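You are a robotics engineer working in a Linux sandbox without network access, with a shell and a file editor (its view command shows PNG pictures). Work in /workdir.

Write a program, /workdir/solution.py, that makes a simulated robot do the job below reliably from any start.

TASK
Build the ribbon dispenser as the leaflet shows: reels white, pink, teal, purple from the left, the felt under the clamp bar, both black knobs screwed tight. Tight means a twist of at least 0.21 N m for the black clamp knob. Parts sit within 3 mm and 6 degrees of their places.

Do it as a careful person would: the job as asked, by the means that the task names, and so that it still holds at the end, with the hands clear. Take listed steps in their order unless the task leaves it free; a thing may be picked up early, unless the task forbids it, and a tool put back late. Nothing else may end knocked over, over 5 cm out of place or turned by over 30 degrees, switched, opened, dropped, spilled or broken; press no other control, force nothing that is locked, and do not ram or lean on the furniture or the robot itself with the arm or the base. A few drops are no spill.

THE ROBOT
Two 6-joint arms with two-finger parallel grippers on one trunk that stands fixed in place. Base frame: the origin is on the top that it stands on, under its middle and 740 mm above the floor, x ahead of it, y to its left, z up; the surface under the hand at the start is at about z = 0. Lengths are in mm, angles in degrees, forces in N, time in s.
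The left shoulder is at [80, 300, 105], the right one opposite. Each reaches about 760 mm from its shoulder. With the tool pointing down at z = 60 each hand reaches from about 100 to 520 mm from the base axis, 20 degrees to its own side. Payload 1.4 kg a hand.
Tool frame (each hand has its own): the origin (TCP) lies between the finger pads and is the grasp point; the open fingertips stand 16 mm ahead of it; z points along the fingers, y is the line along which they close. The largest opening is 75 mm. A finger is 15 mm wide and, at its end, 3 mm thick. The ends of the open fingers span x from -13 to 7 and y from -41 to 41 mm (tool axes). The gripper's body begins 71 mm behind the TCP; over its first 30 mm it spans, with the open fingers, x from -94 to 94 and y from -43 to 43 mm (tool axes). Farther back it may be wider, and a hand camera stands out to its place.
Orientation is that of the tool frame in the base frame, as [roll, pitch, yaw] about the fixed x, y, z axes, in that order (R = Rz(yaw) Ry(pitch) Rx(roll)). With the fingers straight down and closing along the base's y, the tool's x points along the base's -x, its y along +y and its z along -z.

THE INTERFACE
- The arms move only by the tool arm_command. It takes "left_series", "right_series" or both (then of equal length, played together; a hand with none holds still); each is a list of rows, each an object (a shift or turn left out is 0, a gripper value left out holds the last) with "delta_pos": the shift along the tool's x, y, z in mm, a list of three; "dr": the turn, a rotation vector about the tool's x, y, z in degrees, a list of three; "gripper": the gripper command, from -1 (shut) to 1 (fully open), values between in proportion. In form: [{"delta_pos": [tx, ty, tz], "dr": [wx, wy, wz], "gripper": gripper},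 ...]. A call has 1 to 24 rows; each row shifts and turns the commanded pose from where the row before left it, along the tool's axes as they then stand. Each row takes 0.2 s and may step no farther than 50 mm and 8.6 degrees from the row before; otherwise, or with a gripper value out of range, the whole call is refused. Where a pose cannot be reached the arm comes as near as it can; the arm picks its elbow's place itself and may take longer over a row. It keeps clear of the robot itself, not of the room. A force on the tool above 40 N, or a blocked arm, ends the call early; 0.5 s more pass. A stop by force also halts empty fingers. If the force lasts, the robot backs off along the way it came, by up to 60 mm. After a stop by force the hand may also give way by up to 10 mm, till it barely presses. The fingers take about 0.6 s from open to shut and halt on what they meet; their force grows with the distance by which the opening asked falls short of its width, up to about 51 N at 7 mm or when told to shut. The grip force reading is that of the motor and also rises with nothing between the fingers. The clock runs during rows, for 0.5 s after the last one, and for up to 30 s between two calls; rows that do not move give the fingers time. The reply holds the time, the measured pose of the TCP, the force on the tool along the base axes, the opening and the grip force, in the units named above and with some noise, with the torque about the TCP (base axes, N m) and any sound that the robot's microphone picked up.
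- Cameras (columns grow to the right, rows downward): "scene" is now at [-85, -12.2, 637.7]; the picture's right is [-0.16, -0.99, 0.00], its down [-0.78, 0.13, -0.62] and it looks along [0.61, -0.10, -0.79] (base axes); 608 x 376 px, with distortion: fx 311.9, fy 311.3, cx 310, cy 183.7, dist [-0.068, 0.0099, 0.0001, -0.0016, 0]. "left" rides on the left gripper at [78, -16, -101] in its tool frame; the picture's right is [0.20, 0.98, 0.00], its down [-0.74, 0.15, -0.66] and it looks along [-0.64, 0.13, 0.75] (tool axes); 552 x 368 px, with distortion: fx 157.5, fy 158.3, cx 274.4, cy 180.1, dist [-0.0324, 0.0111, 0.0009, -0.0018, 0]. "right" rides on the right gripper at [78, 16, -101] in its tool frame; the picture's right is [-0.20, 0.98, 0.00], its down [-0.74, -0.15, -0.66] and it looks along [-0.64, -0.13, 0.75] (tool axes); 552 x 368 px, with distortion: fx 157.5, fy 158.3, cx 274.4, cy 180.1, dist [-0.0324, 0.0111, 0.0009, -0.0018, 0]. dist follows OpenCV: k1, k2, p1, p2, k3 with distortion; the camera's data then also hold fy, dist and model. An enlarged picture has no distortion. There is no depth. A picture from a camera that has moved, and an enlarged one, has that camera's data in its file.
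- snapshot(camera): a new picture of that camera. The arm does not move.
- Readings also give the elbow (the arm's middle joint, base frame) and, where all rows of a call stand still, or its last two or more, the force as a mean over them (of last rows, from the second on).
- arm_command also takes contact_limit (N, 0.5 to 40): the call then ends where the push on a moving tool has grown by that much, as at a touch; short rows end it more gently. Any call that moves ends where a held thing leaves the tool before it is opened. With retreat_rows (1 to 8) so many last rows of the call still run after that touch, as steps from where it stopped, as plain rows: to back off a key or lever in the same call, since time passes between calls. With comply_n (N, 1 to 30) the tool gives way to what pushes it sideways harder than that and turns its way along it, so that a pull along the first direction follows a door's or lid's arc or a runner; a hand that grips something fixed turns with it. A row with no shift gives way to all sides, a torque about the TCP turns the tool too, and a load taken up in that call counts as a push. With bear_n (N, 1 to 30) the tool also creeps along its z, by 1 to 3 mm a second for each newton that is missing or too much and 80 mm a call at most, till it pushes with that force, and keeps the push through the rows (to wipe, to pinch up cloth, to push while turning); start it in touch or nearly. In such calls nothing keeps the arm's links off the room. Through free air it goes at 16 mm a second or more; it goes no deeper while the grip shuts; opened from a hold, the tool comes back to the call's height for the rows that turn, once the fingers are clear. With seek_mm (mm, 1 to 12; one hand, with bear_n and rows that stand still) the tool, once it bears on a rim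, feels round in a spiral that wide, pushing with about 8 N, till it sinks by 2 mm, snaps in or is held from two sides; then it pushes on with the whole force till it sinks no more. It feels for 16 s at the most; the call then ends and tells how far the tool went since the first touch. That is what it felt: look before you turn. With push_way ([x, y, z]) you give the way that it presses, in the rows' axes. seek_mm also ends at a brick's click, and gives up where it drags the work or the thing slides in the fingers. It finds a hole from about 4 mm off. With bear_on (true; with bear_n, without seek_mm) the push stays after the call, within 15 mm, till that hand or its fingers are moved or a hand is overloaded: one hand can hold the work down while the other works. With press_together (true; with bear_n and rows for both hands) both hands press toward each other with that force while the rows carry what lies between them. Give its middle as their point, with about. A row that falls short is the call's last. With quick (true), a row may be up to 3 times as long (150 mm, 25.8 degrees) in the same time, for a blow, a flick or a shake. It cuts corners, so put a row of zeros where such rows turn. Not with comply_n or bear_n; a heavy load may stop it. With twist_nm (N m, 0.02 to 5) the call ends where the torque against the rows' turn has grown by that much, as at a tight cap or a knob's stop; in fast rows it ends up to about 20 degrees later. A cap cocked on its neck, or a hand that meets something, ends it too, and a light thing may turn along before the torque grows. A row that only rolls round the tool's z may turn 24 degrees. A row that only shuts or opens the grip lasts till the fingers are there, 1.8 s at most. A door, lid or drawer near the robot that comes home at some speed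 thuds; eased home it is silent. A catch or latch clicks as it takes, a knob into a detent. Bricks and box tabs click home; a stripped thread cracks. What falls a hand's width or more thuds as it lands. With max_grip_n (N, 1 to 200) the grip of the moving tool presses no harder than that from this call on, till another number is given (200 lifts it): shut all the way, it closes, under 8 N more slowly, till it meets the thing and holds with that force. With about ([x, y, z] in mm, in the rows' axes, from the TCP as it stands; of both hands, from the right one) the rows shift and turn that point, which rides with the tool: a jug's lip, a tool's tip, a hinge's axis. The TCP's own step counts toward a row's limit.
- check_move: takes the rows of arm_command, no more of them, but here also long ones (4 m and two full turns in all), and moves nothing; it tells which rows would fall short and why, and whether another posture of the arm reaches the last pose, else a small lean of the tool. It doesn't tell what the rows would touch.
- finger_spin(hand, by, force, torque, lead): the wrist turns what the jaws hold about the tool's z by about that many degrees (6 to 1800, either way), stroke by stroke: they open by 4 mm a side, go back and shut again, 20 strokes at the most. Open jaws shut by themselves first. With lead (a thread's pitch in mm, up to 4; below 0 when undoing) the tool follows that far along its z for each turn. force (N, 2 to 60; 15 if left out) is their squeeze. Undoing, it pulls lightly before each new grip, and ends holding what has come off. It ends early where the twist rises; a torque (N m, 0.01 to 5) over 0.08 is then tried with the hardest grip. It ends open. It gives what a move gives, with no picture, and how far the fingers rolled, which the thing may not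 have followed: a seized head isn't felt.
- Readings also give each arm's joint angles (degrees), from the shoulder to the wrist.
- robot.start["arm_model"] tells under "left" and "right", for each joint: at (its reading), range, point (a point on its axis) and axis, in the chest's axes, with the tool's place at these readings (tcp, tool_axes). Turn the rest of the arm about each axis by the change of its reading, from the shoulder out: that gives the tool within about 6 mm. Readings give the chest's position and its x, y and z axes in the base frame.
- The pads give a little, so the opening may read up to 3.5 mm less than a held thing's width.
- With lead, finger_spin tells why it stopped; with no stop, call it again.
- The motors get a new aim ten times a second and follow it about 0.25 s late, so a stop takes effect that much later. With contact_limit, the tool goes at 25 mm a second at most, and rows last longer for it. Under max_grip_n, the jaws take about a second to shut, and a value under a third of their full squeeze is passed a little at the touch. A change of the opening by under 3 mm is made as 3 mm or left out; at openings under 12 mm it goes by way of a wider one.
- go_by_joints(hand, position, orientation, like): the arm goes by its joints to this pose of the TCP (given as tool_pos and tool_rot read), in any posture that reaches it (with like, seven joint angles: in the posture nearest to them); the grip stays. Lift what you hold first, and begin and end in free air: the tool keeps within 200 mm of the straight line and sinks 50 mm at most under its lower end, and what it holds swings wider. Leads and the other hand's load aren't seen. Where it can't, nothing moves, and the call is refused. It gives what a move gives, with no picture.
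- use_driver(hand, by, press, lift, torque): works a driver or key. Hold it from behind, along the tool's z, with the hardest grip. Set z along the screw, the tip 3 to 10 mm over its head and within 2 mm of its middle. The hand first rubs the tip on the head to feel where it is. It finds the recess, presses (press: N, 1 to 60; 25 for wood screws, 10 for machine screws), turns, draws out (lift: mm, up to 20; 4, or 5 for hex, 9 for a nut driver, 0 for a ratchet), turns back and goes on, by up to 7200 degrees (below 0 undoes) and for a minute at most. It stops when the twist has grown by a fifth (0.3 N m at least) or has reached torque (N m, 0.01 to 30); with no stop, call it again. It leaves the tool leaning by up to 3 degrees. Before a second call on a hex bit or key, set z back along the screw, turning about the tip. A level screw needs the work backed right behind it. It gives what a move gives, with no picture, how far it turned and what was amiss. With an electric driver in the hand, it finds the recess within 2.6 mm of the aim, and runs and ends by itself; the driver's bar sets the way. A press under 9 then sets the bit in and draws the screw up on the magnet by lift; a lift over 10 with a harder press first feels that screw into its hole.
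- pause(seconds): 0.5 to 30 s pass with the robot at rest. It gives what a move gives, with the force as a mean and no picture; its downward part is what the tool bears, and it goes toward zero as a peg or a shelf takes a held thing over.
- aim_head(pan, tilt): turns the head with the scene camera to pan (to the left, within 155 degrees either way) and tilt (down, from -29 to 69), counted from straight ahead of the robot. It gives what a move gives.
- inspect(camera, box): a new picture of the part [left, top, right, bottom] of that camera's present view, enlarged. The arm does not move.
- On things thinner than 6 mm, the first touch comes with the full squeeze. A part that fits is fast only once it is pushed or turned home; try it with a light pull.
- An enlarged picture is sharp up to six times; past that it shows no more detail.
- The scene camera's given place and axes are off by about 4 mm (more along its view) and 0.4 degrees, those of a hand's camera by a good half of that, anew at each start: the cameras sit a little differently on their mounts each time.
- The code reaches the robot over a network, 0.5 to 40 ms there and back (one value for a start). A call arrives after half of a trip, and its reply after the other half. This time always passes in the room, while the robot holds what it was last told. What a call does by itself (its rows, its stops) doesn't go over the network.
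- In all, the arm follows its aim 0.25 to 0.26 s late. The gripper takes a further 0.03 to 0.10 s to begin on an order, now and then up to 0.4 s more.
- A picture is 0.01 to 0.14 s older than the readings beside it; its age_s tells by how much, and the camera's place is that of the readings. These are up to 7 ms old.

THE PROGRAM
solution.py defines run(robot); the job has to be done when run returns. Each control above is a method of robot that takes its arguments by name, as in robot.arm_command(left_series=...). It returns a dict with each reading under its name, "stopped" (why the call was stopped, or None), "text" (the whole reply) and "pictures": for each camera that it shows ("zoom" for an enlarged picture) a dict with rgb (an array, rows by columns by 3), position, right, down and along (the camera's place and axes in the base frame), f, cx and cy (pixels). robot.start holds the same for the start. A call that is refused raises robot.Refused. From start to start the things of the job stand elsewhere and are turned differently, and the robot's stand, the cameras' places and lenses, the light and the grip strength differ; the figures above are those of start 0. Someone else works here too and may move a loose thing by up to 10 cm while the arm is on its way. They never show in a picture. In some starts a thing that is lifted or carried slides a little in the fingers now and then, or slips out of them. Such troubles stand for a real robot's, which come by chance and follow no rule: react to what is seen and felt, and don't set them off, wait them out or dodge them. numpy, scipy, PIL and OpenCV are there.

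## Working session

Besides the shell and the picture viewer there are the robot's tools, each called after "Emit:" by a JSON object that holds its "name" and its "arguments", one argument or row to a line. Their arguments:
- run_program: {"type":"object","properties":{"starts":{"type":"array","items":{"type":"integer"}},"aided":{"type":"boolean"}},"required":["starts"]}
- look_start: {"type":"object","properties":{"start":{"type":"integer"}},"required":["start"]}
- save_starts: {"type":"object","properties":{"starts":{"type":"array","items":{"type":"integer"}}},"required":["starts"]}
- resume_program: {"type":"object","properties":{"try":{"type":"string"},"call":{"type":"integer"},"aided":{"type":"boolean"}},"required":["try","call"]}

Start 0 reads:
t: 0.0
left_tool_pos: [397.4, 296.3, 109.8]
left_tool_rot: [-179.7, -1.4, 180.0]
left_contact_force: [-0.3, 0.2, 0.6]
left_moment: [-0.01, 0.04, 0.01]
left_gripper_width: 74.9
left_grasp_force: 0.0
left_joint angles: [0.4, 25.8, 0.0, 76.6, 79.0, 89.7, 0.4]
left_elbow: [194.9, 299.1, 343.1]
right_tool_pos: [398.0, -296.3, 117.3]
right_tool_rot: [179.7, -2.0, -179.8]
right_contact_force: [-0.4, -0.5, 0.0]
right_moment: [0.02, -0.03, 0.0]
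right_gripper_width: 74.9
right_grasp_force: 0.1
right_joint angles: [0.4, 26.7, 0.0, 73.7, 81.7, 89.6, 0.3]
right_elbow: [198.0, -298.9, 341.0]
chest position: [-0.1, 0.0, 105.1]
chest axes: [[1.0, 0.0, 0.0], [0.0, 1.0, 0.0], [0.0, 0.0, 1.0]]
head pan, tilt: [-9.2, 51.9]
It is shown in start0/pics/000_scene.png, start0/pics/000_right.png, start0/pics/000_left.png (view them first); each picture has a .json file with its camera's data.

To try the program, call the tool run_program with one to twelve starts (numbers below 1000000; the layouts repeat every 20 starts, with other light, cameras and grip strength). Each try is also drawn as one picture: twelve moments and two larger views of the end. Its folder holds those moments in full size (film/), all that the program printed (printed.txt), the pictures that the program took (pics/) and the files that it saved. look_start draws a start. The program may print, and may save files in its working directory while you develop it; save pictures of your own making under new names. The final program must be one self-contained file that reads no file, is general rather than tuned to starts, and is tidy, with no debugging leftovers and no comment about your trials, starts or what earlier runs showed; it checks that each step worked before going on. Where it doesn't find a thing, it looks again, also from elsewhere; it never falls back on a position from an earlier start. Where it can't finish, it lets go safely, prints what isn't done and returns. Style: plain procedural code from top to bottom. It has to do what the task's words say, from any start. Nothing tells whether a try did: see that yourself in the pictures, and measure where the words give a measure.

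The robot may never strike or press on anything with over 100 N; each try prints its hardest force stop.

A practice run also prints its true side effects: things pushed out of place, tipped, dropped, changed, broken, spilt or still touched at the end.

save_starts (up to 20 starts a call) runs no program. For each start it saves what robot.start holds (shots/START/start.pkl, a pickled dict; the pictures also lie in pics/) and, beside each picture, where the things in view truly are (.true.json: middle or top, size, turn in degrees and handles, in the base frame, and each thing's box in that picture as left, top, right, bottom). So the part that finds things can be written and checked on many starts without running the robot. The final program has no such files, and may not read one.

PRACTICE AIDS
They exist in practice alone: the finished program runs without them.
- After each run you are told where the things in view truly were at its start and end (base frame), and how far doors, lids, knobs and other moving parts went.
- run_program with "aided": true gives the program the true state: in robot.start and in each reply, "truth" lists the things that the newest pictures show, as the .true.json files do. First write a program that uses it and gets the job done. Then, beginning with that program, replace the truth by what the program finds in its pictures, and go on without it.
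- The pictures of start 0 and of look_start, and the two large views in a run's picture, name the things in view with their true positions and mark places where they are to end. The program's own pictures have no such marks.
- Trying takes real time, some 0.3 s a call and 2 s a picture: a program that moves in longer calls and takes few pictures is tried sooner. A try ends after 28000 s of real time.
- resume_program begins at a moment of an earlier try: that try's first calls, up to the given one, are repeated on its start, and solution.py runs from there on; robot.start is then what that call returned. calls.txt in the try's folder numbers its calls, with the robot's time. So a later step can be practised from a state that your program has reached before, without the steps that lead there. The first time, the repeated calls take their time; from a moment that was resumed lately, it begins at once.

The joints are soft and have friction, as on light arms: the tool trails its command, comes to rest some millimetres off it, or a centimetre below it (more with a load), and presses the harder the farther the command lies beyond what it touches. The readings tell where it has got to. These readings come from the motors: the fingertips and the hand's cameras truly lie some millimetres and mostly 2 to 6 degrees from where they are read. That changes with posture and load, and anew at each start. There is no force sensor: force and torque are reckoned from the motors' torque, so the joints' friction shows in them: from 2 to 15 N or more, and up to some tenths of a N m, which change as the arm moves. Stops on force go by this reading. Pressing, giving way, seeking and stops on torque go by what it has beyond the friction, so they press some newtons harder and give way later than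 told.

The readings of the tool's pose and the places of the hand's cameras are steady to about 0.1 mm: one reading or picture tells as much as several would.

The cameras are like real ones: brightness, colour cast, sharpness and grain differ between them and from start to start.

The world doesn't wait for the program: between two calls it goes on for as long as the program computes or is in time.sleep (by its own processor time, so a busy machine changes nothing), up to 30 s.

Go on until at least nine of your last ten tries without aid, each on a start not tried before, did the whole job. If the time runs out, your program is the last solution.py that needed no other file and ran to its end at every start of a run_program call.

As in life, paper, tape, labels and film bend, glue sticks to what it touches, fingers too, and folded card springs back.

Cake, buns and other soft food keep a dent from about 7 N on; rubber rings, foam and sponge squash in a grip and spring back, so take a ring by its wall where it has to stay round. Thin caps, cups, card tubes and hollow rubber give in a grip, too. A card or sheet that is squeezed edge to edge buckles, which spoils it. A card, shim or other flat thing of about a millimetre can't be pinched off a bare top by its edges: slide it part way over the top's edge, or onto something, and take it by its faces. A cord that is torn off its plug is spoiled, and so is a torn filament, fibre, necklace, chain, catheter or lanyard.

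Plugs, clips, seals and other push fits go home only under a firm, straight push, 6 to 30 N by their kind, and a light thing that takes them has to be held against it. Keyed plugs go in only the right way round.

```bash
cd /workdir; ls -laR . | head -50; nproc; free -g; python3 -c "import cv2, numpy, scipy; print(cv2.__version__, numpy.__version__, scipy.__version__)"; python3 --version
```

```text
.:
total 16
drwxr-xr-x  4 agent agent 4096 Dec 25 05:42 .
drwxr-xr-x 22 root  root  4096 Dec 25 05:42 ..
drwxr-xr-x  2 agent agent 4096 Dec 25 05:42 pics
drwxr-xr-x  3 agent agent 4096 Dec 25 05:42 start0

./pics:
total 8
drwxr-xr-x 2 agent agent 4096 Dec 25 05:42 .
drwxr-xr-x 4 agent agent 4096 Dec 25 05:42 ..

./start0:
total 12
drwxr-xr-x 3 agent agent 4096 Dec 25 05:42 .
drwxr-xr-x 4 agent agent 4096 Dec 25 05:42 ..
drwxr-xr-x 2 agent agent 4096 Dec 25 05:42 pics

./start0/pics:
total 852
drwxr-xr-x 2 agent agent   4096 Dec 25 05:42 .
drwxr-xr-x 3 agent agent   4096 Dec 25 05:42 ..
-rw-r--r-- 1 agent agent    274 Jan  1  1970 000_left.json
-rw-r--r-- 1 agent agent 299798 Jan  1  1970 000_left.png
-rw-r--r-- 1 agent agent    276 Jan  1  1970 000_right.json
-rw-r--r-- 1 agent agent 245023 Jan  1  1970 000_right.png
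-rw-r--r-- 1 agent agent    272 Jan  1  1970 000_scene.json
-rw-r--r-- 1 agent agent 300561 Jan  1  1970 000_scene.png
2
               total        used        free      shared  buff/cache   available
Mem:               3           0           3           0           0           3
Swap:              0           0           0
4.12.0 2.3.5 1.16.1
Python 3.13.15
```

View /workdir/start0/pics/000_scene.png

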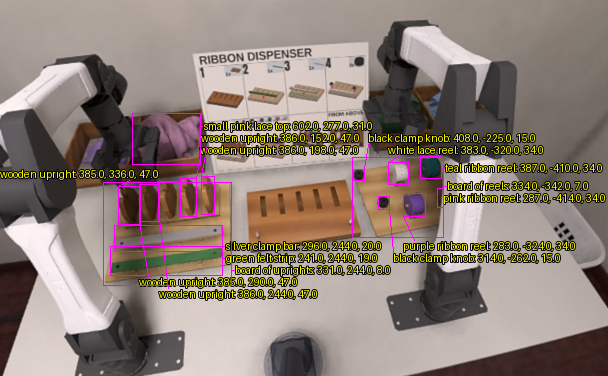

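View /workdir/start0/pics/000_right.png

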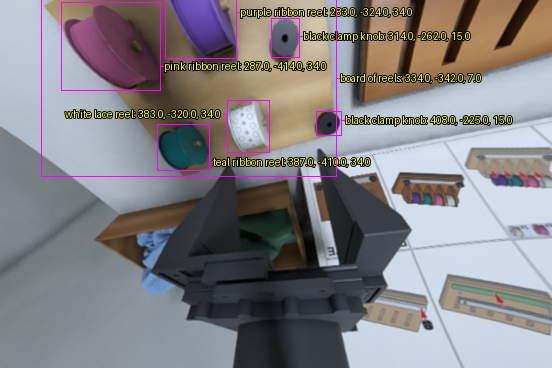

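View /workdir/start0/pics/000_left.png

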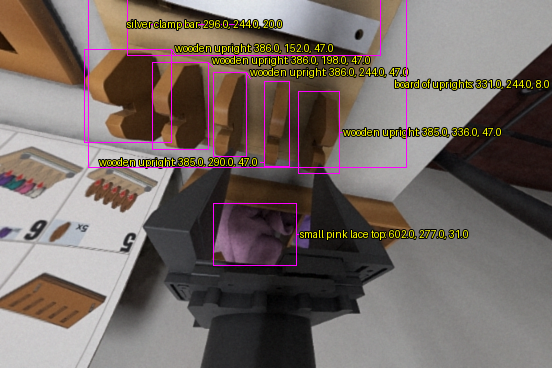

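Emit:
{"name": "save_starts", "arguments": {
  "starts": [0,1,2,3,4,5,6,7,8,9,10,11,12,13,14,15,16,17,18,19]
}}

```text
shots/0: start.pkl, pics/000_scene.true.json, pics/000_right.true.json, pics/000_left.true.json
shots/1: start.pkl, pics/000_scene.true.json, pics/000_right.true.json, pics/000_left.true.json
shots/2: start.pkl, pics/000_scene.true.json, pics/000_right.true.json, pics/000_left.true.json
shots/3: start.pkl, pics/000_scene.true.json, pics/000_right.true.json, pics/000_left.true.json
shots/4: start.pkl, pics/000_scene.true.json, pics/000_right.true.json, pics/000_left.true.json
shots/5: start.pkl, pics/000_scene.true.json, pics/000_right.true.json, pics/000_left.true.json
shots/6: start.pkl, pics/000_scene.true.json, pics/000_right.true.json, pics/000_left.true.json
shots/7: start.pkl, pics/000_scene.true.json, pics/000_right.true.json, pics/000_left.true.json
shots/8: start.pkl, pics/000_scene.true.json, pics/000_right.true.json, pics/000_left.true.json
shots/9: start.pkl, pics/000_scene.true.json, pics/000_right.true.json, pics/000_left.true.json
shots/10: start.pkl, pics/000_scene.true.json, pics/000_right.true.json, pics/000_left.true.json
shots/11: start.pkl, pics/000_scene.true.json, pics/000_right.true.json, pics/000_left.true.json
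shots/12: start.pkl, pics/000_scene.true.json, pics/000_right.true.json, pics/000_left.true.json
shots/13: start.pkl, pics/000_scene.true.json, pics/000_right.true.json, pics/000_left.true.json
shots/14: start.pkl, pics/000_scene.true.json, pics/000_right.true.json, pics/000_left.true.json
shots/15: start.pkl, pics/000_scene.true.json, pics/000_right.true.json, pics/000_left.true.json
shots/16: start.pkl, pics/000_scene.true.json, pics/000_right.true.json, pics/000_left.true.json
shots/17: start.pkl, pics/000_scene.true.json, pics/000_right.true.json, pics/000_left.true.json
shots/18: start.pkl, pics/000_scene.true.json, pics/000_right.true.json, pics/000_left.true.json
shots/19: start.pkl, pics/000_scene.true.json, pics/000_right.true.json, pics/000_left.true.json
```

```bash
cd /workdir; cat start0/pics/*.json; ls -R shots | head -40
```

```text
{"position": [321.3, 280.5, 212.8], "right": [-0.203, 0.9792, -0.0014], "down": [0.7527, 0.1569, 0.6394], "along": [0.6263, 0.1287, -0.7689], "f": 157.5, "cx": 274.4, "cy": 180.1, "fy": 158.3, "dist": [-0.0324, 0.0111, 0.0009, -0.0018, 0], "model": "radial", "age_s": 0.037}{"position": [323.4, -281.0, 220.7], "right": [0.2008, 0.9796, -0.001], "down": [0.7603, -0.1552, 0.6307], "along": [0.6178, -0.1274, -0.7759], "f": 157.5, "cx": 274.4, "cy": 180.1, "fy": 158.3, "dist": [-0.0324, 0.0111, 0.0009, -0.0018, 0], "model": "radial", "age_s": 0.045}{"position": [-85.0, -12.2, 637.7], "right": [-0.1603, -0.9871, 0.0], "down": [-0.7762, 0.126, -0.6177], "along": [0.6097, -0.099, -0.7864], "f": 311.9, "cx": 310.0, "cy": 183.7, "fy": 311.3, "dist": [-0.068, 0.0099, 0.0001, -0.0016, 0], "model": "radial", "age_s": 0.026}shots:
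0
1
10
11
12
13
14
15
16
17
18
19
2
3
4
5
6
7
8
9

shots/0:
pics
start.pkl

shots/0/pics:
000_left.json
000_left.png
000_left.true.json
000_right.json
000_right.png
000_right.true.json
000_scene.json
000_scene.png
000_scene.true.json

shots/1:
pics
start.pkl
```

```bash
cd /workdir; cat shots/0/pics/000_scene.true.json; echo; cat shots/0/pics/000_left.true.json; echo; cat shots/0/pics/000_right.true.json; python3 -c "
import pickle
d=pickle.load(open('shots/0/start.pkl','rb'))
for k,v in d.items():
    if k=='pictures':
        for c,p in v.items(): print(c,{a:(b if a!='rgb' else b.shape) for a,b in p.items()})
    else: print(k,v)
"
```

```text
{"time_s": 0.0, "things": [{"name": "wooden upright", "centre": [385.0, 336.0, 47.0], "size": [12.0, 80.0, 78.0], "yaw": -90.0, "tilt": 0, "foot_top_z": [8.0, 86.0], "box": [118, 186, 140, 224]}, {"name": "wooden upright", "centre": [385.0, 290.0, 47.0], "size": [12.0, 80.0, 78.0], "yaw": -90.0, "tilt": 0, "foot_top_z": [8.0, 86.0], "box": [139, 184, 158, 221]}, {"name": "wooden upright", "centre": [386.0, 244.0, 47.0], "size": [12.0, 80.0, 78.0], "yaw": -90.0, "tilt": 0, "foot_top_z": [8.0, 86.0], "box": [159, 181, 177, 219]}, {"name": "wooden upright", "centre": [386.0, 198.0, 47.0], "size": [12.0, 80.0, 78.0], "yaw": -90.0, "tilt": 0, "foot_top_z": [8.0, 86.0], "box": [180, 178, 196, 216]}, {"name": "wooden upright", "centre": [386.0, 152.0, 47.0], "size": [12.0, 80.0, 78.0], "yaw": -90.0, "tilt": 0, "foot_top_z": [8.0, 86.0], "box": [201, 176, 214, 214]}, {"name": "white lace reel", "centre": [383.0, -320.0, 34.0], "size": [52.0, 52.0, 41.0], "yaw": 2.0, "tilt": 90, "foot_top_z": [8.0, 60.0], "box": [388, 162, 408, 184]}, {"name": "pink ribbon reel", "centre": [287.0, -414.0, 34.0], "size": [52.0, 52.0, 41.0], "yaw": 2.0, "tilt":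 90, "foot_top_z": [8.0, 60.0], "box": [437, 188, 443, 207]}, {"name": "teal ribbon reel", "centre": [387.0, -410.0, 34.0], "size": [52.0, 52.0, 41.0], "yaw": 2.0, "tilt": 90, "foot_top_z": [8.0, 60.0], "box": [420, 156, 441, 178]}, {"name": "purple ribbon reel", "centre": [283.0, -324.0, 34.0], "size": [52.0, 52.0, 41.0], "yaw": 2.0, "tilt": 90, "foot_top_z": [8.0, 60.0], "box": [403, 193, 425, 216]}, {"name": "green felt strip", "centre": [241.0, 244.0, 19.0], "size": [236.0, 22.0, 5.0], "yaw": -90.0, "tilt": 0, "foot_top_z": [16.0, 21.0], "box": [110, 246, 222, 275]}, {"name": "silver clamp bar", "centre": [296.0, 244.0, 20.0], "size": [236.0, 22.0, 8.0], "yaw": -90.0, "tilt": 0, "foot_top_z": [16.0, 24.0], "box": [114, 225, 222, 251]}, {"name": "black clamp knob", "centre": [314.0, -262.0, 15.0], "size": [28.0, 28.0, 13.0], "yaw": -170.0, "tilt": 0, "foot_top_z": [8.0, 21.0], "box": [378, 196, 389, 209]}, {"name": "black clamp knob", "centre": [408.0, -225.0, 15.0], "size": [28.0, 28.0, 13.0], "yaw": -130.0, "tilt": 0, "foot_top_z": [8.0, 21.0], "box": [353, 169, 364, 180]}, {"name": "board of uprights", "centre": [331.0, 244.0, 8.0], "size": [270.0, 230.0, 16.0], "yaw": -90.0, "tilt": 0, "foot_top_z": [0.0, 16.0], "box": [103, 182, 231, 285]}, {"name": "board of reels", "centre": [334.0, -342.0, 7.0], "size": [250.0, 200.0, 14.0], "yaw": -88.0, "tilt": 0, "foot_top_z": [0.0, 15.0], "box": [352, 157, 443, 237]}, {"name": "small pink lace top", "centre": [602.0, 277.0, 31.0], "corners": [[535.0, 225.0, 8.0], [678.0, 185.0, 2.0], [655.0, 329.0, 28.0], [525.0, 353.0, 36.0]], "top_z": 112.0, "own_corners": [[618.0, 350.0, 10.0], [666.0, 185.0, 2.0], [597.0, 252.0, 1.0], [583.0, 273.0, 1.0]], "lies_open": 0.15, "neck": [662.0, 247.0, 2.0], "box": [132, 113, 200, 164]}]}
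{"time_s": 0.0, "things": [{"name": "wooden upright", "centre": [385.0, 336.0, 47.0], "size": [12.0, 80.0, 78.0], "yaw": -90.0, "tilt": 0, "foot_top_z": [8.0, 86.0], "box": [298, 91, 339, 173]}, {"name": "wooden upright", "centre": [385.0, 290.0, 47.0], "size": [12.0, 80.0, 78.0], "yaw": -90.0, "tilt": 0, "foot_top_z": [8.0, 86.0], "box": [264, 81, 289, 166]}, {"name": "wooden upright", "centre": [386.0, 244.0, 47.0], "size": [12.0, 80.0, 78.0], "yaw": -90.0, "tilt": 0, "foot_top_z": [8.0, 86.0], "box": [213, 72, 246, 156]}, {"name": "wooden upright", "centre": [386.0, 198.0, 47.0], "size": [12.0, 80.0, 78.0], "yaw": -90.0, "tilt": 0, "foot_top_z": [8.0, 86.0], "box": [152, 62, 208, 149]}, {"name": "wooden upright", "centre": [386.0, 152.0, 47.0], "size": [12.0, 80.0, 78.0], "yaw": -90.0, "tilt": 0, "foot_top_z": [8.0, 86.0], "box": [84, 49, 171, 142]}, {"name": "white lace reel", "centre": [383.0, -320.0, 34.0], "size": [52.0, 52.0, 41.0], "yaw": 2.0, "tilt": 90, "foot_top_z": [8.0, 60.0]}, {"name": "pink ribbon reel", "centre": [287.0, -414.0, 34.0], "size": [52.0, 52.0, 41.0], "yaw": 2.0, "tilt": 90, "foot_top_z": [8.0, 60.0]}, {"name": "teal ribbon reel", "centre": [387.0, -410.0, 34.0], "size": [52.0, 52.0, 41.0], "yaw": 2.0, "tilt": 90, "foot_top_z": [8.0, 60.0]}, {"name": "purple ribbon reel", "centre": [283.0, -324.0, 34.0], "size": [52.0, 52.0, 41.0], "yaw": 2.0, "tilt": 90, "foot_top_z": [8.0, 60.0]}, {"name": "green felt strip", "centre": [241.0, 244.0, 19.0], "size": [236.0, 22.0, 5.0], "yaw": -90.0, "tilt": 0, "foot_top_z": [16.0, 21.0]}, {"name": "silver clamp bar", "centre": [296.0, 244.0, 20.0], "size": [236.0, 22.0, 8.0], "yaw": -90.0, "tilt": 0, "foot_top_z": [16.0, 24.0], "box": [127, -10, 380, 55]}, {"name": "black clamp knob", "centre": [314.0, -262.0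, 15.0], "size": [28.0, 28.0, 13.0], "yaw": -170.0, "tilt": 0, "foot_top_z": [8.0, 21.0]}, {"name": "black clamp knob", "centre": [408.0, -225.0, 15.0], "size": [28.0, 28.0, 13.0], "yaw": -130.0, "tilt": 0, "foot_top_z": [8.0, 21.0]}, {"name": "board of uprights", "centre": [331.0, 244.0, 8.0], "size": [270.0, 230.0, 16.0], "yaw": -90.0, "tilt": 0, "foot_top_z": [0.0, 16.0], "box": [88, -13, 406, 167]}, {"name": "board of reels", "centre": [334.0, -342.0, 7.0], "size": [250.0, 200.0, 14.0], "yaw": -88.0, "tilt": 0, "foot_top_z": [0.0, 15.0]}, {"name": "small pink lace top", "centre": [602.0, 277.0, 31.0], "corners": [[535.0, 225.0, 8.0], [678.0, 185.0, 2.0], [655.0, 329.0, 28.0], [525.0, 353.0, 36.0]], "top_z": 112.0, "own_corners": [[618.0, 350.0, 10.0], [666.0, 185.0, 2.0], [597.0, 252.0, 1.0], [583.0, 273.0, 1.0]], "lies_open": 0.15, "neck": [662.0, 247.0, 2.0], "box": [213, 203, 296, 265]}]}
{"time_s": 0.0, "things": [{"name": "wooden upright", "centre": [385.0, 336.0, 47.0], "size": [12.0, 80.0, 78.0], "yaw": -90.0, "tilt": 0, "foot_top_z": [8.0, 86.0]}, {"name": "wooden upright", "centre": [385.0, 290.0, 47.0], "size": [12.0, 80.0, 78.0], "yaw": -90.0, "tilt": 0, "foot_top_z": [8.0, 86.0]}, {"name": "wooden upright", "centre": [386.0, 244.0, 47.0], "size": [12.0, 80.0, 78.0], "yaw": -90.0, "tilt": 0, "foot_top_z": [8.0, 86.0]}, {"name": "wooden upright", "centre": [386.0, 198.0, 47.0], "size": [12.0, 80.0, 78.0], "yaw": -90.0, "tilt": 0, "foot_top_z": [8.0, 86.0]}, {"name": "wooden upright", "centre": [386.0, 152.0, 47.0], "size": [12.0, 80.0, 78.0], "yaw": -90.0, "tilt": 0, "foot_top_z": [8.0, 86.0]}, {"name": "white lace reel", "centre": [383.0, -320.0, 34.0], "size": [52.0, 52.0, 41.0], "yaw": 2.0, "tilt": 90, "foot_top_z": [8.0, 60.0], "box": [227, 100, 269, 152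]}, {"name": "pink ribbon reel", "centre": [287.0, -414.0, 34.0], "size": [52.0, 52.0, 41.0], "yaw": 2.0, "tilt": 90, "foot_top_z": [8.0, 60.0], "box": [61, 2, 160, 90]}, {"name": "teal ribbon reel", "centre": [387.0, -410.0, 34.0], "size": [52.0, 52.0, 41.0], "yaw": 2.0, "tilt": 90, "foot_top_z": [8.0, 60.0], "box": [157, 124, 209, 170]}, {"name": "purple ribbon reel", "centre": [283.0, -324.0, 34.0], "size": [52.0, 52.0, 41.0], "yaw": 2.0, "tilt": 90, "foot_top_z": [8.0, 60.0], "box": [165, -9, 236, 58]}, {"name": "green felt strip", "centre": [241.0, 244.0, 19.0], "size": [236.0, 22.0, 5.0], "yaw": -90.0, "tilt": 0, "foot_top_z": [16.0, 21.0]}, {"name": "silver clamp bar", "centre": [296.0, 244.0, 20.0], "size": [236.0, 22.0, 8.0], "yaw": -90.0, "tilt": 0, "foot_top_z": [16.0, 24.0]}, {"name": "black clamp knob", "centre": [314.0, -262.0, 15.0], "size": [28.0, 28.0, 13.0], "yaw": -170.0, "tilt": 0, "foot_top_z": [8.0, 21.0], "box": [271, 18, 299, 57]}, {"name": "black clamp knob", "centre": [408.0, -225.0, 15.0], "size": [28.0, 28.0, 13.0], "yaw": -130.0, "tilt": 0, "foot_top_z": [8.0, 21.0], "box": [316, 111, 341, 135]}, {"name": "board of uprights", "centre": [331.0, 244.0, 8.0], "size": [270.0, 230.0, 16.0], "yaw": -90.0, "tilt": 0, "foot_top_z": [0.0, 16.0]}, {"name": "board of reels", "centre": [334.0, -342.0, 7.0], "size": [250.0, 200.0, 14.0], "yaw": -88.0, "tilt": 0, "foot_top_z": [0.0, 15.0], "box": [41, -18, 336, 176]}, {"name": "small pink lace top", "centre": [602.0, 277.0, 31.0], "corners": [[535.0, 225.0, 8.0], [678.0, 185.0, 2.0], [655.0, 329.0, 28.0], [525.0, 353.0, 36.0]], "top_z": 112.0, "own_corners": [[618.0, 350.0, 10.0], [666.0, 185.0, 2.0], [597.0, 252.0, 1.0], [583.0, 273.0, 1.0]], "lies_open": 0.15, "neck": [662.0, 247.0, 2.0]}]}stopped None
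text t: 0.0
left_tool_pos: [397.4, 296.3, 109.8]
left_tool_rot: [-179.7, -1.4, 180.0]
left_contact_force: [-0.3, 0.2, 0.6]
left_moment: [-0.01, 0.04, 0.01]
left_gripper_width: 74.9
left_grasp_force: 0.0
left_joint angles: [0.4, 25.8, 0.0, 76.6, 79.0, 89.7, 0.4]
left_elbow: [194.9, 299.1, 343.1]
right_tool_pos: [398.0, -296.3, 117.3]
right_tool_rot: [179.7, -2.0, -179.8]
right_contact_force: [-0.4, -0.5, 0.0]
right_moment: [0.02, -0.03, 0.0]
right_gripper_width: 74.9
right_grasp_force: 0.1
right_joint angles: [0.4, 26.7, 0.0, 73.7, 81.7, 89.6, 0.3]
right_elbow: [198.0, -298.9, 341.0]
chest position: [-0.1, 0.0, 105.1]
chest axes: [[1.0, 0.0, 0.0], [0.0, 1.0, 0.0], [0.0, 0.0, 1.0]]
head pan, tilt: [-9.2, 51.9]
t 0.0
left_tool_pos [397.4, 296.3, 109.8]
left_tool_rot [-179.7, -1.4, 180.0]
left_contact_force [-0.3, 0.2, 0.6]
left_moment [-0.01, 0.04, 0.01]
left_gripper_width 74.9
left_grasp_force 0.0
left_joint angles [0.4, 25.8, 0.0, 76.6, 79.0, 89.7, 0.4]
left_elbow [194.9, 299.1, 343.1]
right_tool_pos [398.0, -296.3, 117.3]
right_tool_rot [179.7, -2.0, -179.8]
right_contact_force [-0.4, -0.5, 0.0]
right_moment [0.02, -0.03, 0.0]
right_gripper_width 74.9
right_grasp_force 0.1
right_joint angles [0.4, 26.7, 0.0, 73.7, 81.7, 89.6, 0.3]
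right_elbow [198.0, -298.9, 341.0]
chest position [-0.1, 0.0, 105.1]
chest axes [[1.0, 0.0, 0.0], [0.0, 1.0, 0.0], [0.0, 0.0, 1.0]]
head pan, tilt [-9.2, 51.9]
scene {'position': array([-85. , -12.2, 637.7]), 'right': array([-0.1603, -0.9871,  0.    ]), 'down': array([-0.7762,  0.126 , -0.6177]), 'along': array([ 0.6097, -0.099 , -0.7864]), 'f': 311.9, 'cx': 310.0, 'cy': 183.7, 'fy': 311.3, 'dist': array([-0.068 ,  0.0099,  0.0001, -0.0016,  0.    ]), 'model': 'radial', 'age_s': 0.026, 'rgb': (376, 608, 3)}
right {'position': array([ 323.4, -281. ,  220.7]), 'right': array([ 0.2008,  0.9796, -0.001 ]), 'down': array([ 0.7603, -0.1552,  0.6307]), 'along': array([ 0.6178, -0.1274, -0.7759]), 'f': 157.5, 'cx': 274.4, 'cy': 180.1, 'fy': 158.3, 'dist': array([-0.0324,  0.0111,  0.0009, -0.0018,  0.    ]), 'model': 'radial', 'age_s': 0.045, 'rgb': (368, 552, 3)}
left {'position': array([321.3, 280.5, 212.8]), 'right': array([-0.203 ,  0.9792, -0.0014]), 'down': array([0.7527, 0.1569, 0.6394]), 'along': array([ 0.6263,  0.1287, -0.7689]), 'f': 157.5, 'cx': 274.4, 'cy': 180.1, 'fy': 158.3, 'dist': array([-0.0324,  0.0111,  0.0009, -0.0018,  0.    ]), 'model': 'radial', 'age_s': 0.037, 'rgb': (368, 552, 3)}
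arm_model {'left': {'at': [0.4, 25.8, 0.0, 76.56, 79.0, 89.67, 0.43], 'range': [[-148.0, 173.0], [-88.0, 118.0], [0.0, 0.0], [2.0, 175.0], [-88.0, 88.0], [2.0, 178.0], [-118.0, 118.0]], 'point': [[60.0, 300.0, -40.9], [80.0, 299.8, 0.0], [80.0, 299.8, 0.0], [194.9, 299.0, 237.7], [447.1, 297.3, 243.9], [484.8, 297.0, 169.0], [444.5, 297.1, 134.6]], 'axis': [[0.0, 0.0, -1.0], [0.007, 1.0, 0.0], [0.0, 0.0, 0.0], [0.007, 1.0, 0.0], [0.007, 1.0, 0.0], [0.9997, -0.007, -0.0237], [0.0237, 0.0056, 0.9997]], 'slides': [False, False, False, False, False, False, False], 'tcp': [397.4, 296.3, 4.7], 'tool_axes': [[-0.9997, -0.0006, 0.0237], [-0.0007, 1.0, -0.0056], [-0.0237, -0.0056, -0.9997]]}, 'right': {'at': [0.41, 26.65, 0.0, 73.69, 81.67, 89.65, 0.25], 'range': [[-148.0, 173.0], [-88.0, 118.0], [0.0, 0.0], [2.0, 175.0], [-88.0, 88.0], [2.0, 178.0], [-118.0, 118.0]], 'point': [[60.0, -300.0, -40.9], [80.0, -299.8, 0.0], [80.0, -299.8, 0.0], [198.4, -299.0, 236.0], [450.2, -297.2, 251.0], [487.1, -297.0, 175.7], [446.4, -297.0, 141.8]], 'axis': [[0.0, 0.0, 1.0], [-0.0071, 1.0, 0.0], [0.0, 0.0, 0.0], [-0.0071, 1.0, 0.0], [-0.0071, 1.0, 0.0], [-0.9994, -0.0071, 0.0351], [-0.0351, 0.0059, -0.9994]], 'slides': [False, False, False, False, False, False, False], 'tcp': [397.8, -296.4, 12.4], 'tool_axes': [[-0.9994, -0.0027, 0.0351], [-0.0025, 1.0, 0.006], [-0.0351, 0.0059, -0.9994]]}}
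```

```bash
cd /workdir; python3 -c "
import cv2,numpy as np
for g in range(5):
    ims=[cv2.imread(f'shots/{i}/pics/000_scene.png') for i in range(g*4,g*4+4)]
    ims=[cv2.resize(i,(912,564),interpolation=cv2.INTER_CUBIC) for i in ims]
    cv2.imwrite(f'pics/scenes{g}.png',np.vstack([np.hstack(ims[:2]),np.hstack(ims[2:])]))
"
```

```text
(no output)
```

View /workdir/pics/scenes0.png

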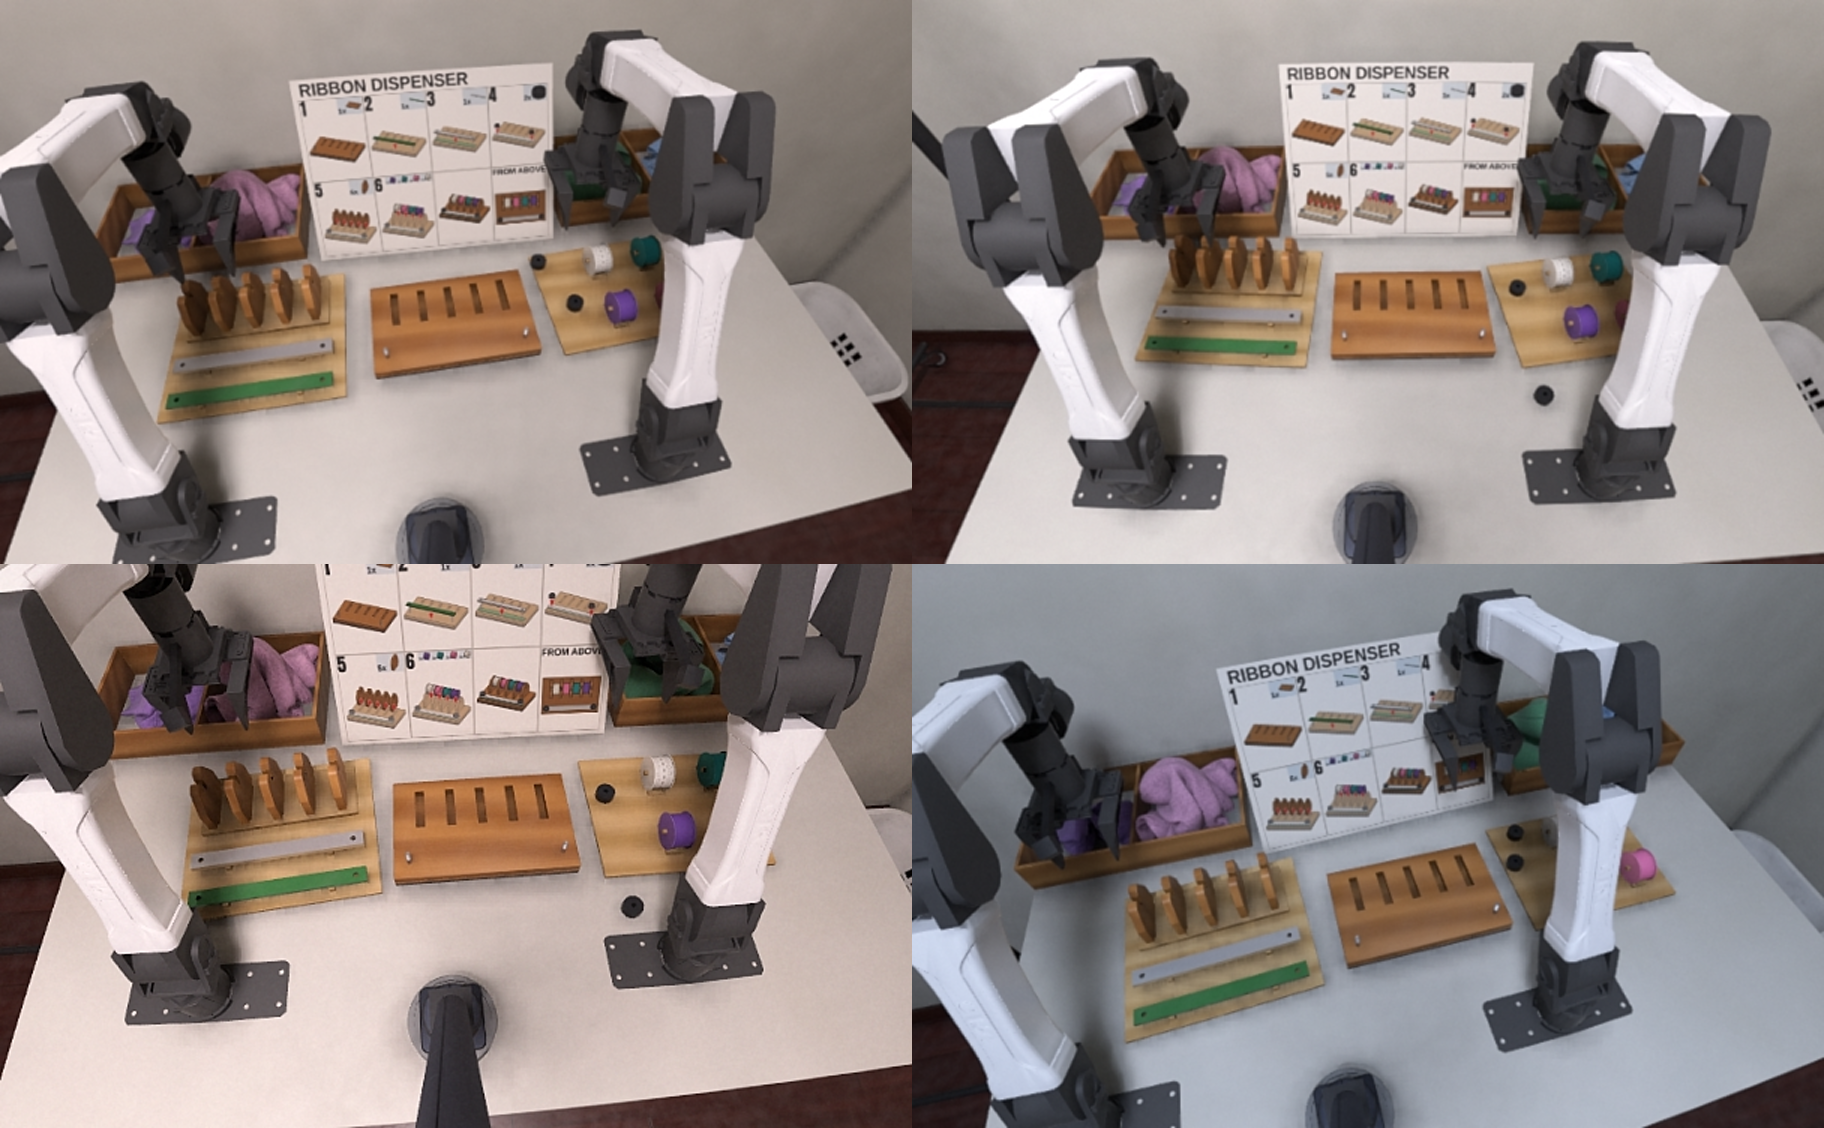

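View /workdir/pics/scenes1.png

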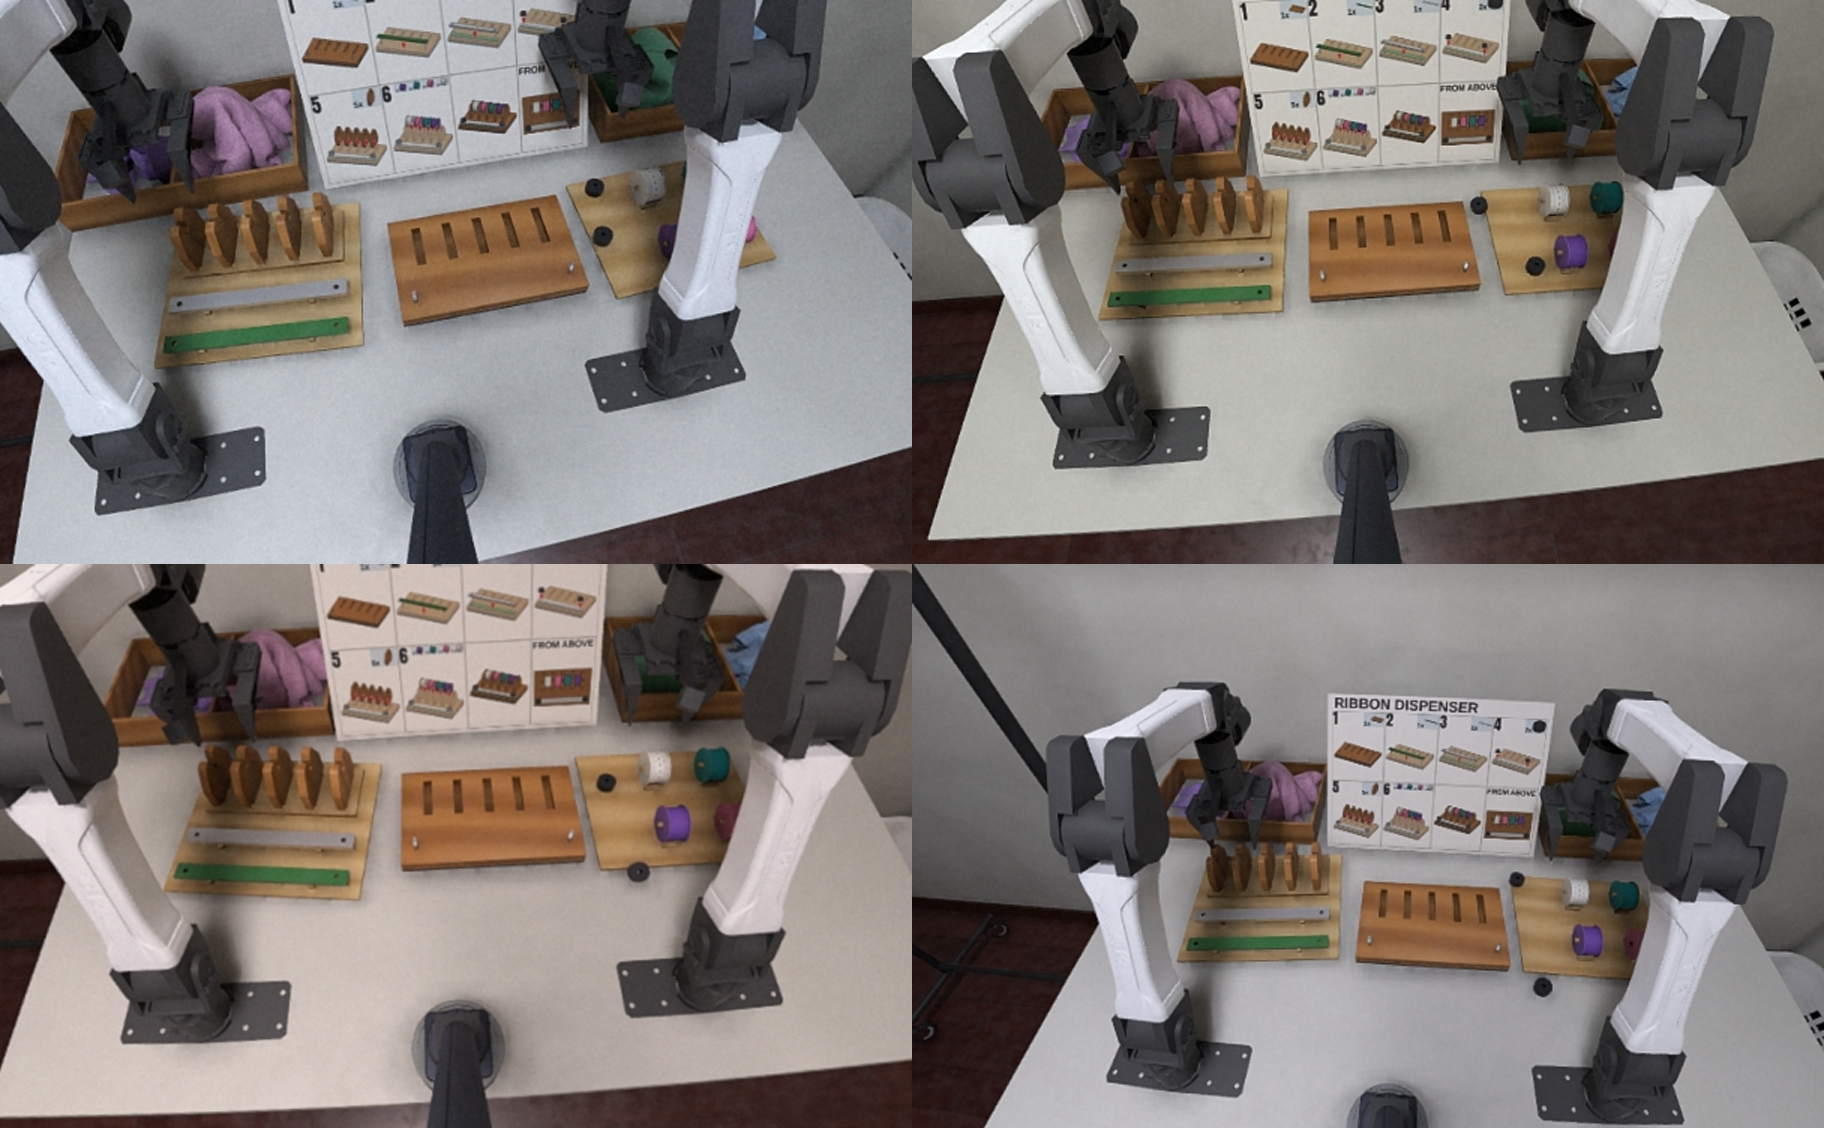

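Emit:
{"name": "look_start", "arguments": {
  "start": 1
}}

```text
t: 0.0
left_tool_pos: [396.1, 296.6, 109.4]
left_tool_rot: [-179.8, -1.7, 180.0]
left_contact_force: [0.3, -0.1, 0.6]
left_moment: [-0.02, -0.02, 0.0]
left_gripper_width: 75.1
left_grasp_force: 0.1
left_joint angles: [0.4, 25.8, 0.0, 76.7, 79.2, 89.8, 0.4]
left_elbow: [195.0, 299.0, 343.1]
right_tool_pos: [397.9, -296.5, 117.1]
right_tool_rot: [179.7, -2.0, -180.0]
right_contact_force: [-1.2, -0.3, -1.1]
right_moment: [-0.02, 0.0, -0.03]
right_gripper_width: 75.1
right_grasp_force: 0.1
right_joint angles: [0.4, 26.7, 0.0, 73.7, 81.6, 89.7, 0.4]
right_elbow: [198.0, -298.8, 341.0]
chest position: [-0.2, -0.1, 104.9]
chest axes: [[1.0, 0.0, 0.0], [0.0, 1.0, 0.0], [0.0, 0.0, 1.0]]
head pan, tilt: [-0.9, 52.6]
pictures: runs/002_start1/pics/000_scene.png, runs/002_start1/pics/000_right.png, runs/002_start1/pics/000_left.png
```

```bash
cd /workdir; python3 -c "
import json,pickle
for i in range(20):
    T={}
    seen=[]
    for c in ['scene','left','right']:
        for t in json.load(open(f'shots/{i}/pics/000_{c}.true.json'))['things']:
            k=(t['name'],tuple(t['centre']))
            if k not in seen: seen.append(k); T.setdefault(t['name'],[]).append(t)
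    s=f'{i}: '
    for n in ['board of uprights','board of reels','black clamp knob','white lace reel','pink ribbon reel','teal ribbon reel','purple ribbon reel']:
        for t in T.get(n,[]): s+=n.split()[0][:3]+n.split()[-1][:3]+str([int(v) for v in t['centre']])+str(int(t['yaw']))+' '
    print(s, set(T)-set(['board of uprights','board of reels','black clamp knob','white lace reel','pink ribbon reel','teal ribbon reel','purple ribbon reel','wooden upright','green felt strip','silver clamp bar']))
    d=pickle.load(open(f'shots/{i}/start.pkl','rb'))
    print('     ',d['pictures']['scene']['position'],d['pictures']['scene']['f'],d['pictures']['left']['f'],d['pictures']['right']['f'],d['head pan, tilt'],d['left_tool_pos'],d['right_tool_pos'], d['pictures']['scene']['rgb'].shape, d['pictures']['left']['rgb'].shape)
"
```

```text
0: boaupr[331, 244, 8]-90 boaree[334, -342, 7]-88 blakno[314, -262, 15]-170 blakno[408, -225, 15]-130 whiree[383, -320, 34]2 pinree[287, -414, 34]2 tearee[387, -410, 34]2 purree[283, -324, 34]2  {'small pink lace top'}
      [-85.  -12.2 637.7] 311.9 157.5 157.5 [-9.2, 51.9] [397.4, 296.3, 109.8] [398.0, -296.3, 117.3] (376, 608, 3) (368, 552, 3)
1: boaupr[346, 232, 8]-93 boaree[332, -338, 7]-83 blakno[172, -248, 7]124 blakno[360, -243, 15]-83 whiree[379, -312, 34]7 pinree[291, -413, 34]7 tearee[390, -401, 34]7 purree[280, -324, 34]7  {'small pink lace top'}
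      [-84.7  -1.2 636.8] 303.8 157.5 157.5 [-0.9, 52.6] [396.1, 296.6, 109.4] [397.9, -296.5, 117.1] (376, 608, 3) (368, 552, 3)
2: boaupr[279, 227, 8]-85 boaree[275, -345, 7]-90 blakno[129, -247, 7]57 blakno[306, -246, 15]47 whiree[325, -325, 34]0 tearee[325, -415, 34]0 purree[225, -325, 34]0  {'green shorts', 'small pink lace top'}
      [-93.8  -5.3 626.7] 336.1 157.5 157.5 [-4.5, 60.7] [398.0, 296.4, 116.1] [397.4, -296.5, 118.6] (376, 608, 3) (368, 552, 3)
3: blakno[292, -336, 15]-99 blakno[350, -363, 15]-68 whiree[325, -425, 34]0 pinree[225, -515, 34]0 tearee[325, -515, 34]0  {'small pink lace top', 'dispenser leaflet', 'purple sock'}
      [-85.9 -18.4 638.1] 315.0 157.5 157.5 [-14.0, 51.5] [397.6, 297.0, 110.1] [396.7, -297.0, 118.9] (376, 608, 3) (368, 552, 3)
4: boaupr[297, 195, 8]-95 blakno[262, -281, 15]-135 blakno[348, -299, 15]-52 whiree[323, -368, 34]3 pinree[228, -463, 34]3 tearee[328, -458, 34]3 purree[223, -374, 34]3  {'small pink lace top', 'purple sock'}
      [-95.  -14.  626.7] 342.7 157.5 157.5 [-12.2, 60.7] [397.8, 297.0, 110.8] [397.1, -296.9, 119.7] (376, 608, 3) (368, 552, 3)
5: boaupr[344, 238, 8]-92 boaree[324, -348, 7]-90 blakno[265, -276, 15]-62 blakno[390, -214, 11]-178 whiree[374, -329, 34]0 pinree[274, -418, 34]0 tearee[374, -419, 34]0 purree[274, -328, 34]0  {'small pink lace top'}
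      [-92.3  -5.5 628.2] 320.7 157.5 157.5 [-4.6, 59.4] [398.0, 296.5, 109.5] [397.2, -296.8, 118.8] (376, 608, 3) (368, 552, 3)
6: boaupr[325, 243, 8]-96 boaree[323, -329, 7]-90 blakno[213, -254, 11]29 blakno[363, -239, 15]-90 whiree[373, -309, 34]0 pinree[274, -399, 34]0 tearee[374, -399, 34]0 purree[273, -309, 34]0  {'small pink lace top'}
      [-91.1  -3.6 629.3] 345.6 157.5 157.5 [-3.0, 58.5] [398.7, 297.0, 116.4] [396.5, -297.0, 119.3] (376, 608, 3) (368, 552, 3)
7: boaupr[342, 240, 8]-84 boaree[333, -337, 7]-92 blakno[211, -236, 7]96 blakno[420, -224, 15]136 whiree[384, -319, 34]-2 pinree[281, -406, 34]-2 tearee[381, -409, 34]-2 purree[284, -316, 34]-2  {'small pink lace top'}
      [-79.5   5.8 644.8] 279.7 157.5 157.5 [4.1, 46.7] [396.9, 296.8, 109.4] [397.7, -296.5, 117.6] (376, 608, 3) (368, 552, 3)
8: boaupr[328, 233, 8]-88 boaree[325, -345, 7]-90 blakno[272, -243, 15]-79 blakno[410, -228, 15]-106 whiree[375, -325, 34]0 pinree[275, -415, 34]0 tearee[375, -415, 34]0 purree[275, -325, 34]0  {'small pink lace top'}
      [-99.8 -14.9 622.5] 270.5 157.5 157.5 [-13.9, 64.4] [397.2, 296.8, 110.1] [397.3, -296.8, 118.2] (376, 608, 3) (368, 552, 3)
9: boaupr[347, 179, 8]-88 boaree[329, -394, 7]-91 blakno[290, -303, 15]-91 blakno[431, -269, 13]172 whiree[379, -375, 34]-1 pinree[278, -463, 34]-1 tearee[378, -465, 34]-1 purree[279, -373, 34]-1  {'small pink lace top'}
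      [-87.9 -23.1 637.2] 295.1 157.5 157.5 [-17.7, 52.2] [397.6, 296.9, 110.4] [396.9, -297.3, 118.7] (376, 608, 3) (368, 552, 3)
10: boaupr[341, 125, 8]-94 boaree[332, -446, 7]-94 blakno[149, -349, 7]105 blakno[384, -370, 15]-134 whiree[383, -429, 34]-4 pinree[277, -512, 34]-4 tearee[377, -519, 34]-4 purree[283, -422, 34]-4  {'purple sock'}
      [-81.1  -9.2 642.7] 318.9 157.5 157.5 [-6.7, 48.2] [397.2, 296.6, 124.5] [206.1, -521.0, 122.3] (376, 608, 3) (368, 552, 3)
11: boaupr[328, 230, 8]-90 boaree[334, -342, 7]-91 blakno[269, -237, 15]-145 blakno[422, -221, 15]-135 whiree[384, -323, 34]-1 pinree[282, -411, 34]-1 tearee[382, -413, 34]-1 purree[284, -321, 34]-1  {'small pink lace top'}
      [-87.4  -3.9 633.5] 334.1 157.5 157.5 [-3.1, 55.1] [397.6, 296.6, 124.6] [397.9, -297.3, 127.6] (376, 608, 3) (368, 552, 3)
12: boaupr[337, 287, 8]-91 boaree[325, -295, 7]-90 blakno[182, -233, 7]-85 blakno[357, -164, 12]170 whiree[375, -275, 34]0 pinree[275, -365, 34]0 tearee[375, -365, 34]0 purree[275, -275, 34]0  {'small pink lace top'}
      [-83.4  -0.9 638.5] 261.2 157.5 157.5 [-0.7, 51.3] [396.9, 296.4, 109.6] [398.0, -297.0, 117.3] (376, 608, 3) (368, 552, 3)
13: boaupr[336, 226, 8]-85 boaree[327, -353, 7]-92 blakno[240, -257, 15]155 blakno[383, -272, 15]-154 whiree[378, -334, 34]-2 pinree[275, -421, 34]-2 tearee[375, -424, 34]-2 purree[278, -331, 34]-2  {'small pink lace top'}
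      [-83.8 -13.2 639.5] 342.0 157.5 157.5 [-9.8, 50.5] [396.4, 296.9, 109.9] [397.3, -296.7, 118.1] (376, 608, 3) (368, 552, 3)
14: boaupr[343, 280, 8]-92 boaree[325, -295, 7]-90 blakno[257, -219, 15]-99 blakno[423, -180, 15]-7 whiree[375, -275, 34]0 pinree[275, -365, 34]0 tearee[375, -365, 34]0 purree[275, -275, 34]0  {'small pink lace top'}
      [-86.4  -5.4 634.8] 317.2 157.5 157.5 [-4.1, 54.1] [397.5, 296.7, 110.3] [396.9, -296.8, 118.7] (376, 608, 3) (368, 552, 3)
15: boaupr[335, 225, 8]-88 boaree[327, -341, 7]-93 blakno[268, -247, 15]15 blakno[438, -250, 13]22 whiree[378, -324, 34]-3 pinree[273, -407, 34]-3 tearee[373, -413, 34]-3 purree[278, -318, 34]-3  {'small pink lace top'}
      [-102.2  -12.5  620.2] 289.1 157.5 157.5 [-12.2, 66.6] [396.2, 296.4, 110.4] [396.8, -296.6, 118.8] (376, 608, 3) (368, 552, 3)
16: boaupr[342, 237, 8]-91 boaree[325, -345, 7]-90 blakno[210, -236, 7]54 blakno[391, -216, 13]-9 whiree[375, -325, 34]0 pinree[275, -415, 34]0 tearee[375, -415, 34]0 purree[275, -325, 34]0  {'small pink lace top'}
      [-89.6  -3.7 630.9] 305.6 157.5 157.5 [-3.0, 57.2] [396.2, 296.4, 114.3] [397.1, -297.2, 118.2] (376, 608, 3) (368, 552, 3)
17: boaupr[336, 330, 8]-84 boaree[325, -245, 7]-90 blakno[190, -217, 7]11 blakno[364, -125, 15]-78 whiree[375, -225, 34]0 pinree[275, -315, 34]0 tearee[375, -315, 34]0 purree[275, -225, 34]0  {'green shorts'}
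      [-92.5  10.1 628.4] 335.8 157.5 157.5 [8.5, 59.2] [398.1, 296.9, 109.0] [397.3, -296.7, 118.2] (376, 608, 3) (368, 552, 3)
18: boaupr[335, 240, 8]-97 boaree[333, -348, 7]-89 blakno[235, -244, 15]-108 blakno[394, -230, 15]-55 whiree[383, -327, 34]1 pinree[284, -418, 34]1 tearee[384, -417, 34]1 purree[283, -328, 34]1  {'small pink lace top'}
      [-87.5   9.5 633.9] 275.4 157.5 157.5 [7.5, 54.7] [394.6, 297.1, 113.4] [394.4, -296.9, 121.4] (376, 608, 3) (368, 552, 3)
19: boaupr[340, 239, 8]-93 boaree[323, -345, 7]-87 blakno[313, -262, 15]106 blakno[369, -227, 15]154 whiree[372, -323, 34]3 pinree[276, -417, 34]3 tearee[376, -413, 34]3 purree[272, -327, 34]3  {'small pink lace top'}
      [-86.1  -8.4 635.5] 293.1 157.5 157.5 [-6.5, 53.5] [397.1, 296.6, 127.8] [396.5, -296.9, 123.8] (376, 608, 3) (368, 552, 3)
```

```bash
cd /workdir; cat > solution.py <<'EOF'
import numpy as np, cv2
def run(robot):
    def sv(n,r,c='zoom'):
        p=r['pictures'][c]
        print(n,{k:(v if k!='rgb' else v.shape) for k,v in p.items()})
    print([m for m in dir(robot) if not m.startswith('_')])
    print(robot.start.get('truth'))
    for n,b in [('l1',[195,40,290,110]),('l2',[280,40,375,110]),('l3',[200,105,295,175]),('l4',[280,100,375,170]),('base',[240,165,370,260]),('up',[100,170,235,290]),('reels',[345,150,450,240])]:
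        r=robot.inspect(camera='scene',box=b); sv(n,r)
    print(r['text'])
    for c,b in [('left',[80,40,220,160]),('left',[200,60,350,180]),('right',[50,0,240,100]),('right',[220,0,350,160])]:
        r=robot.inspect(camera=c,box=b); sv(c,r)
EOF
```

```text
(no output)
```

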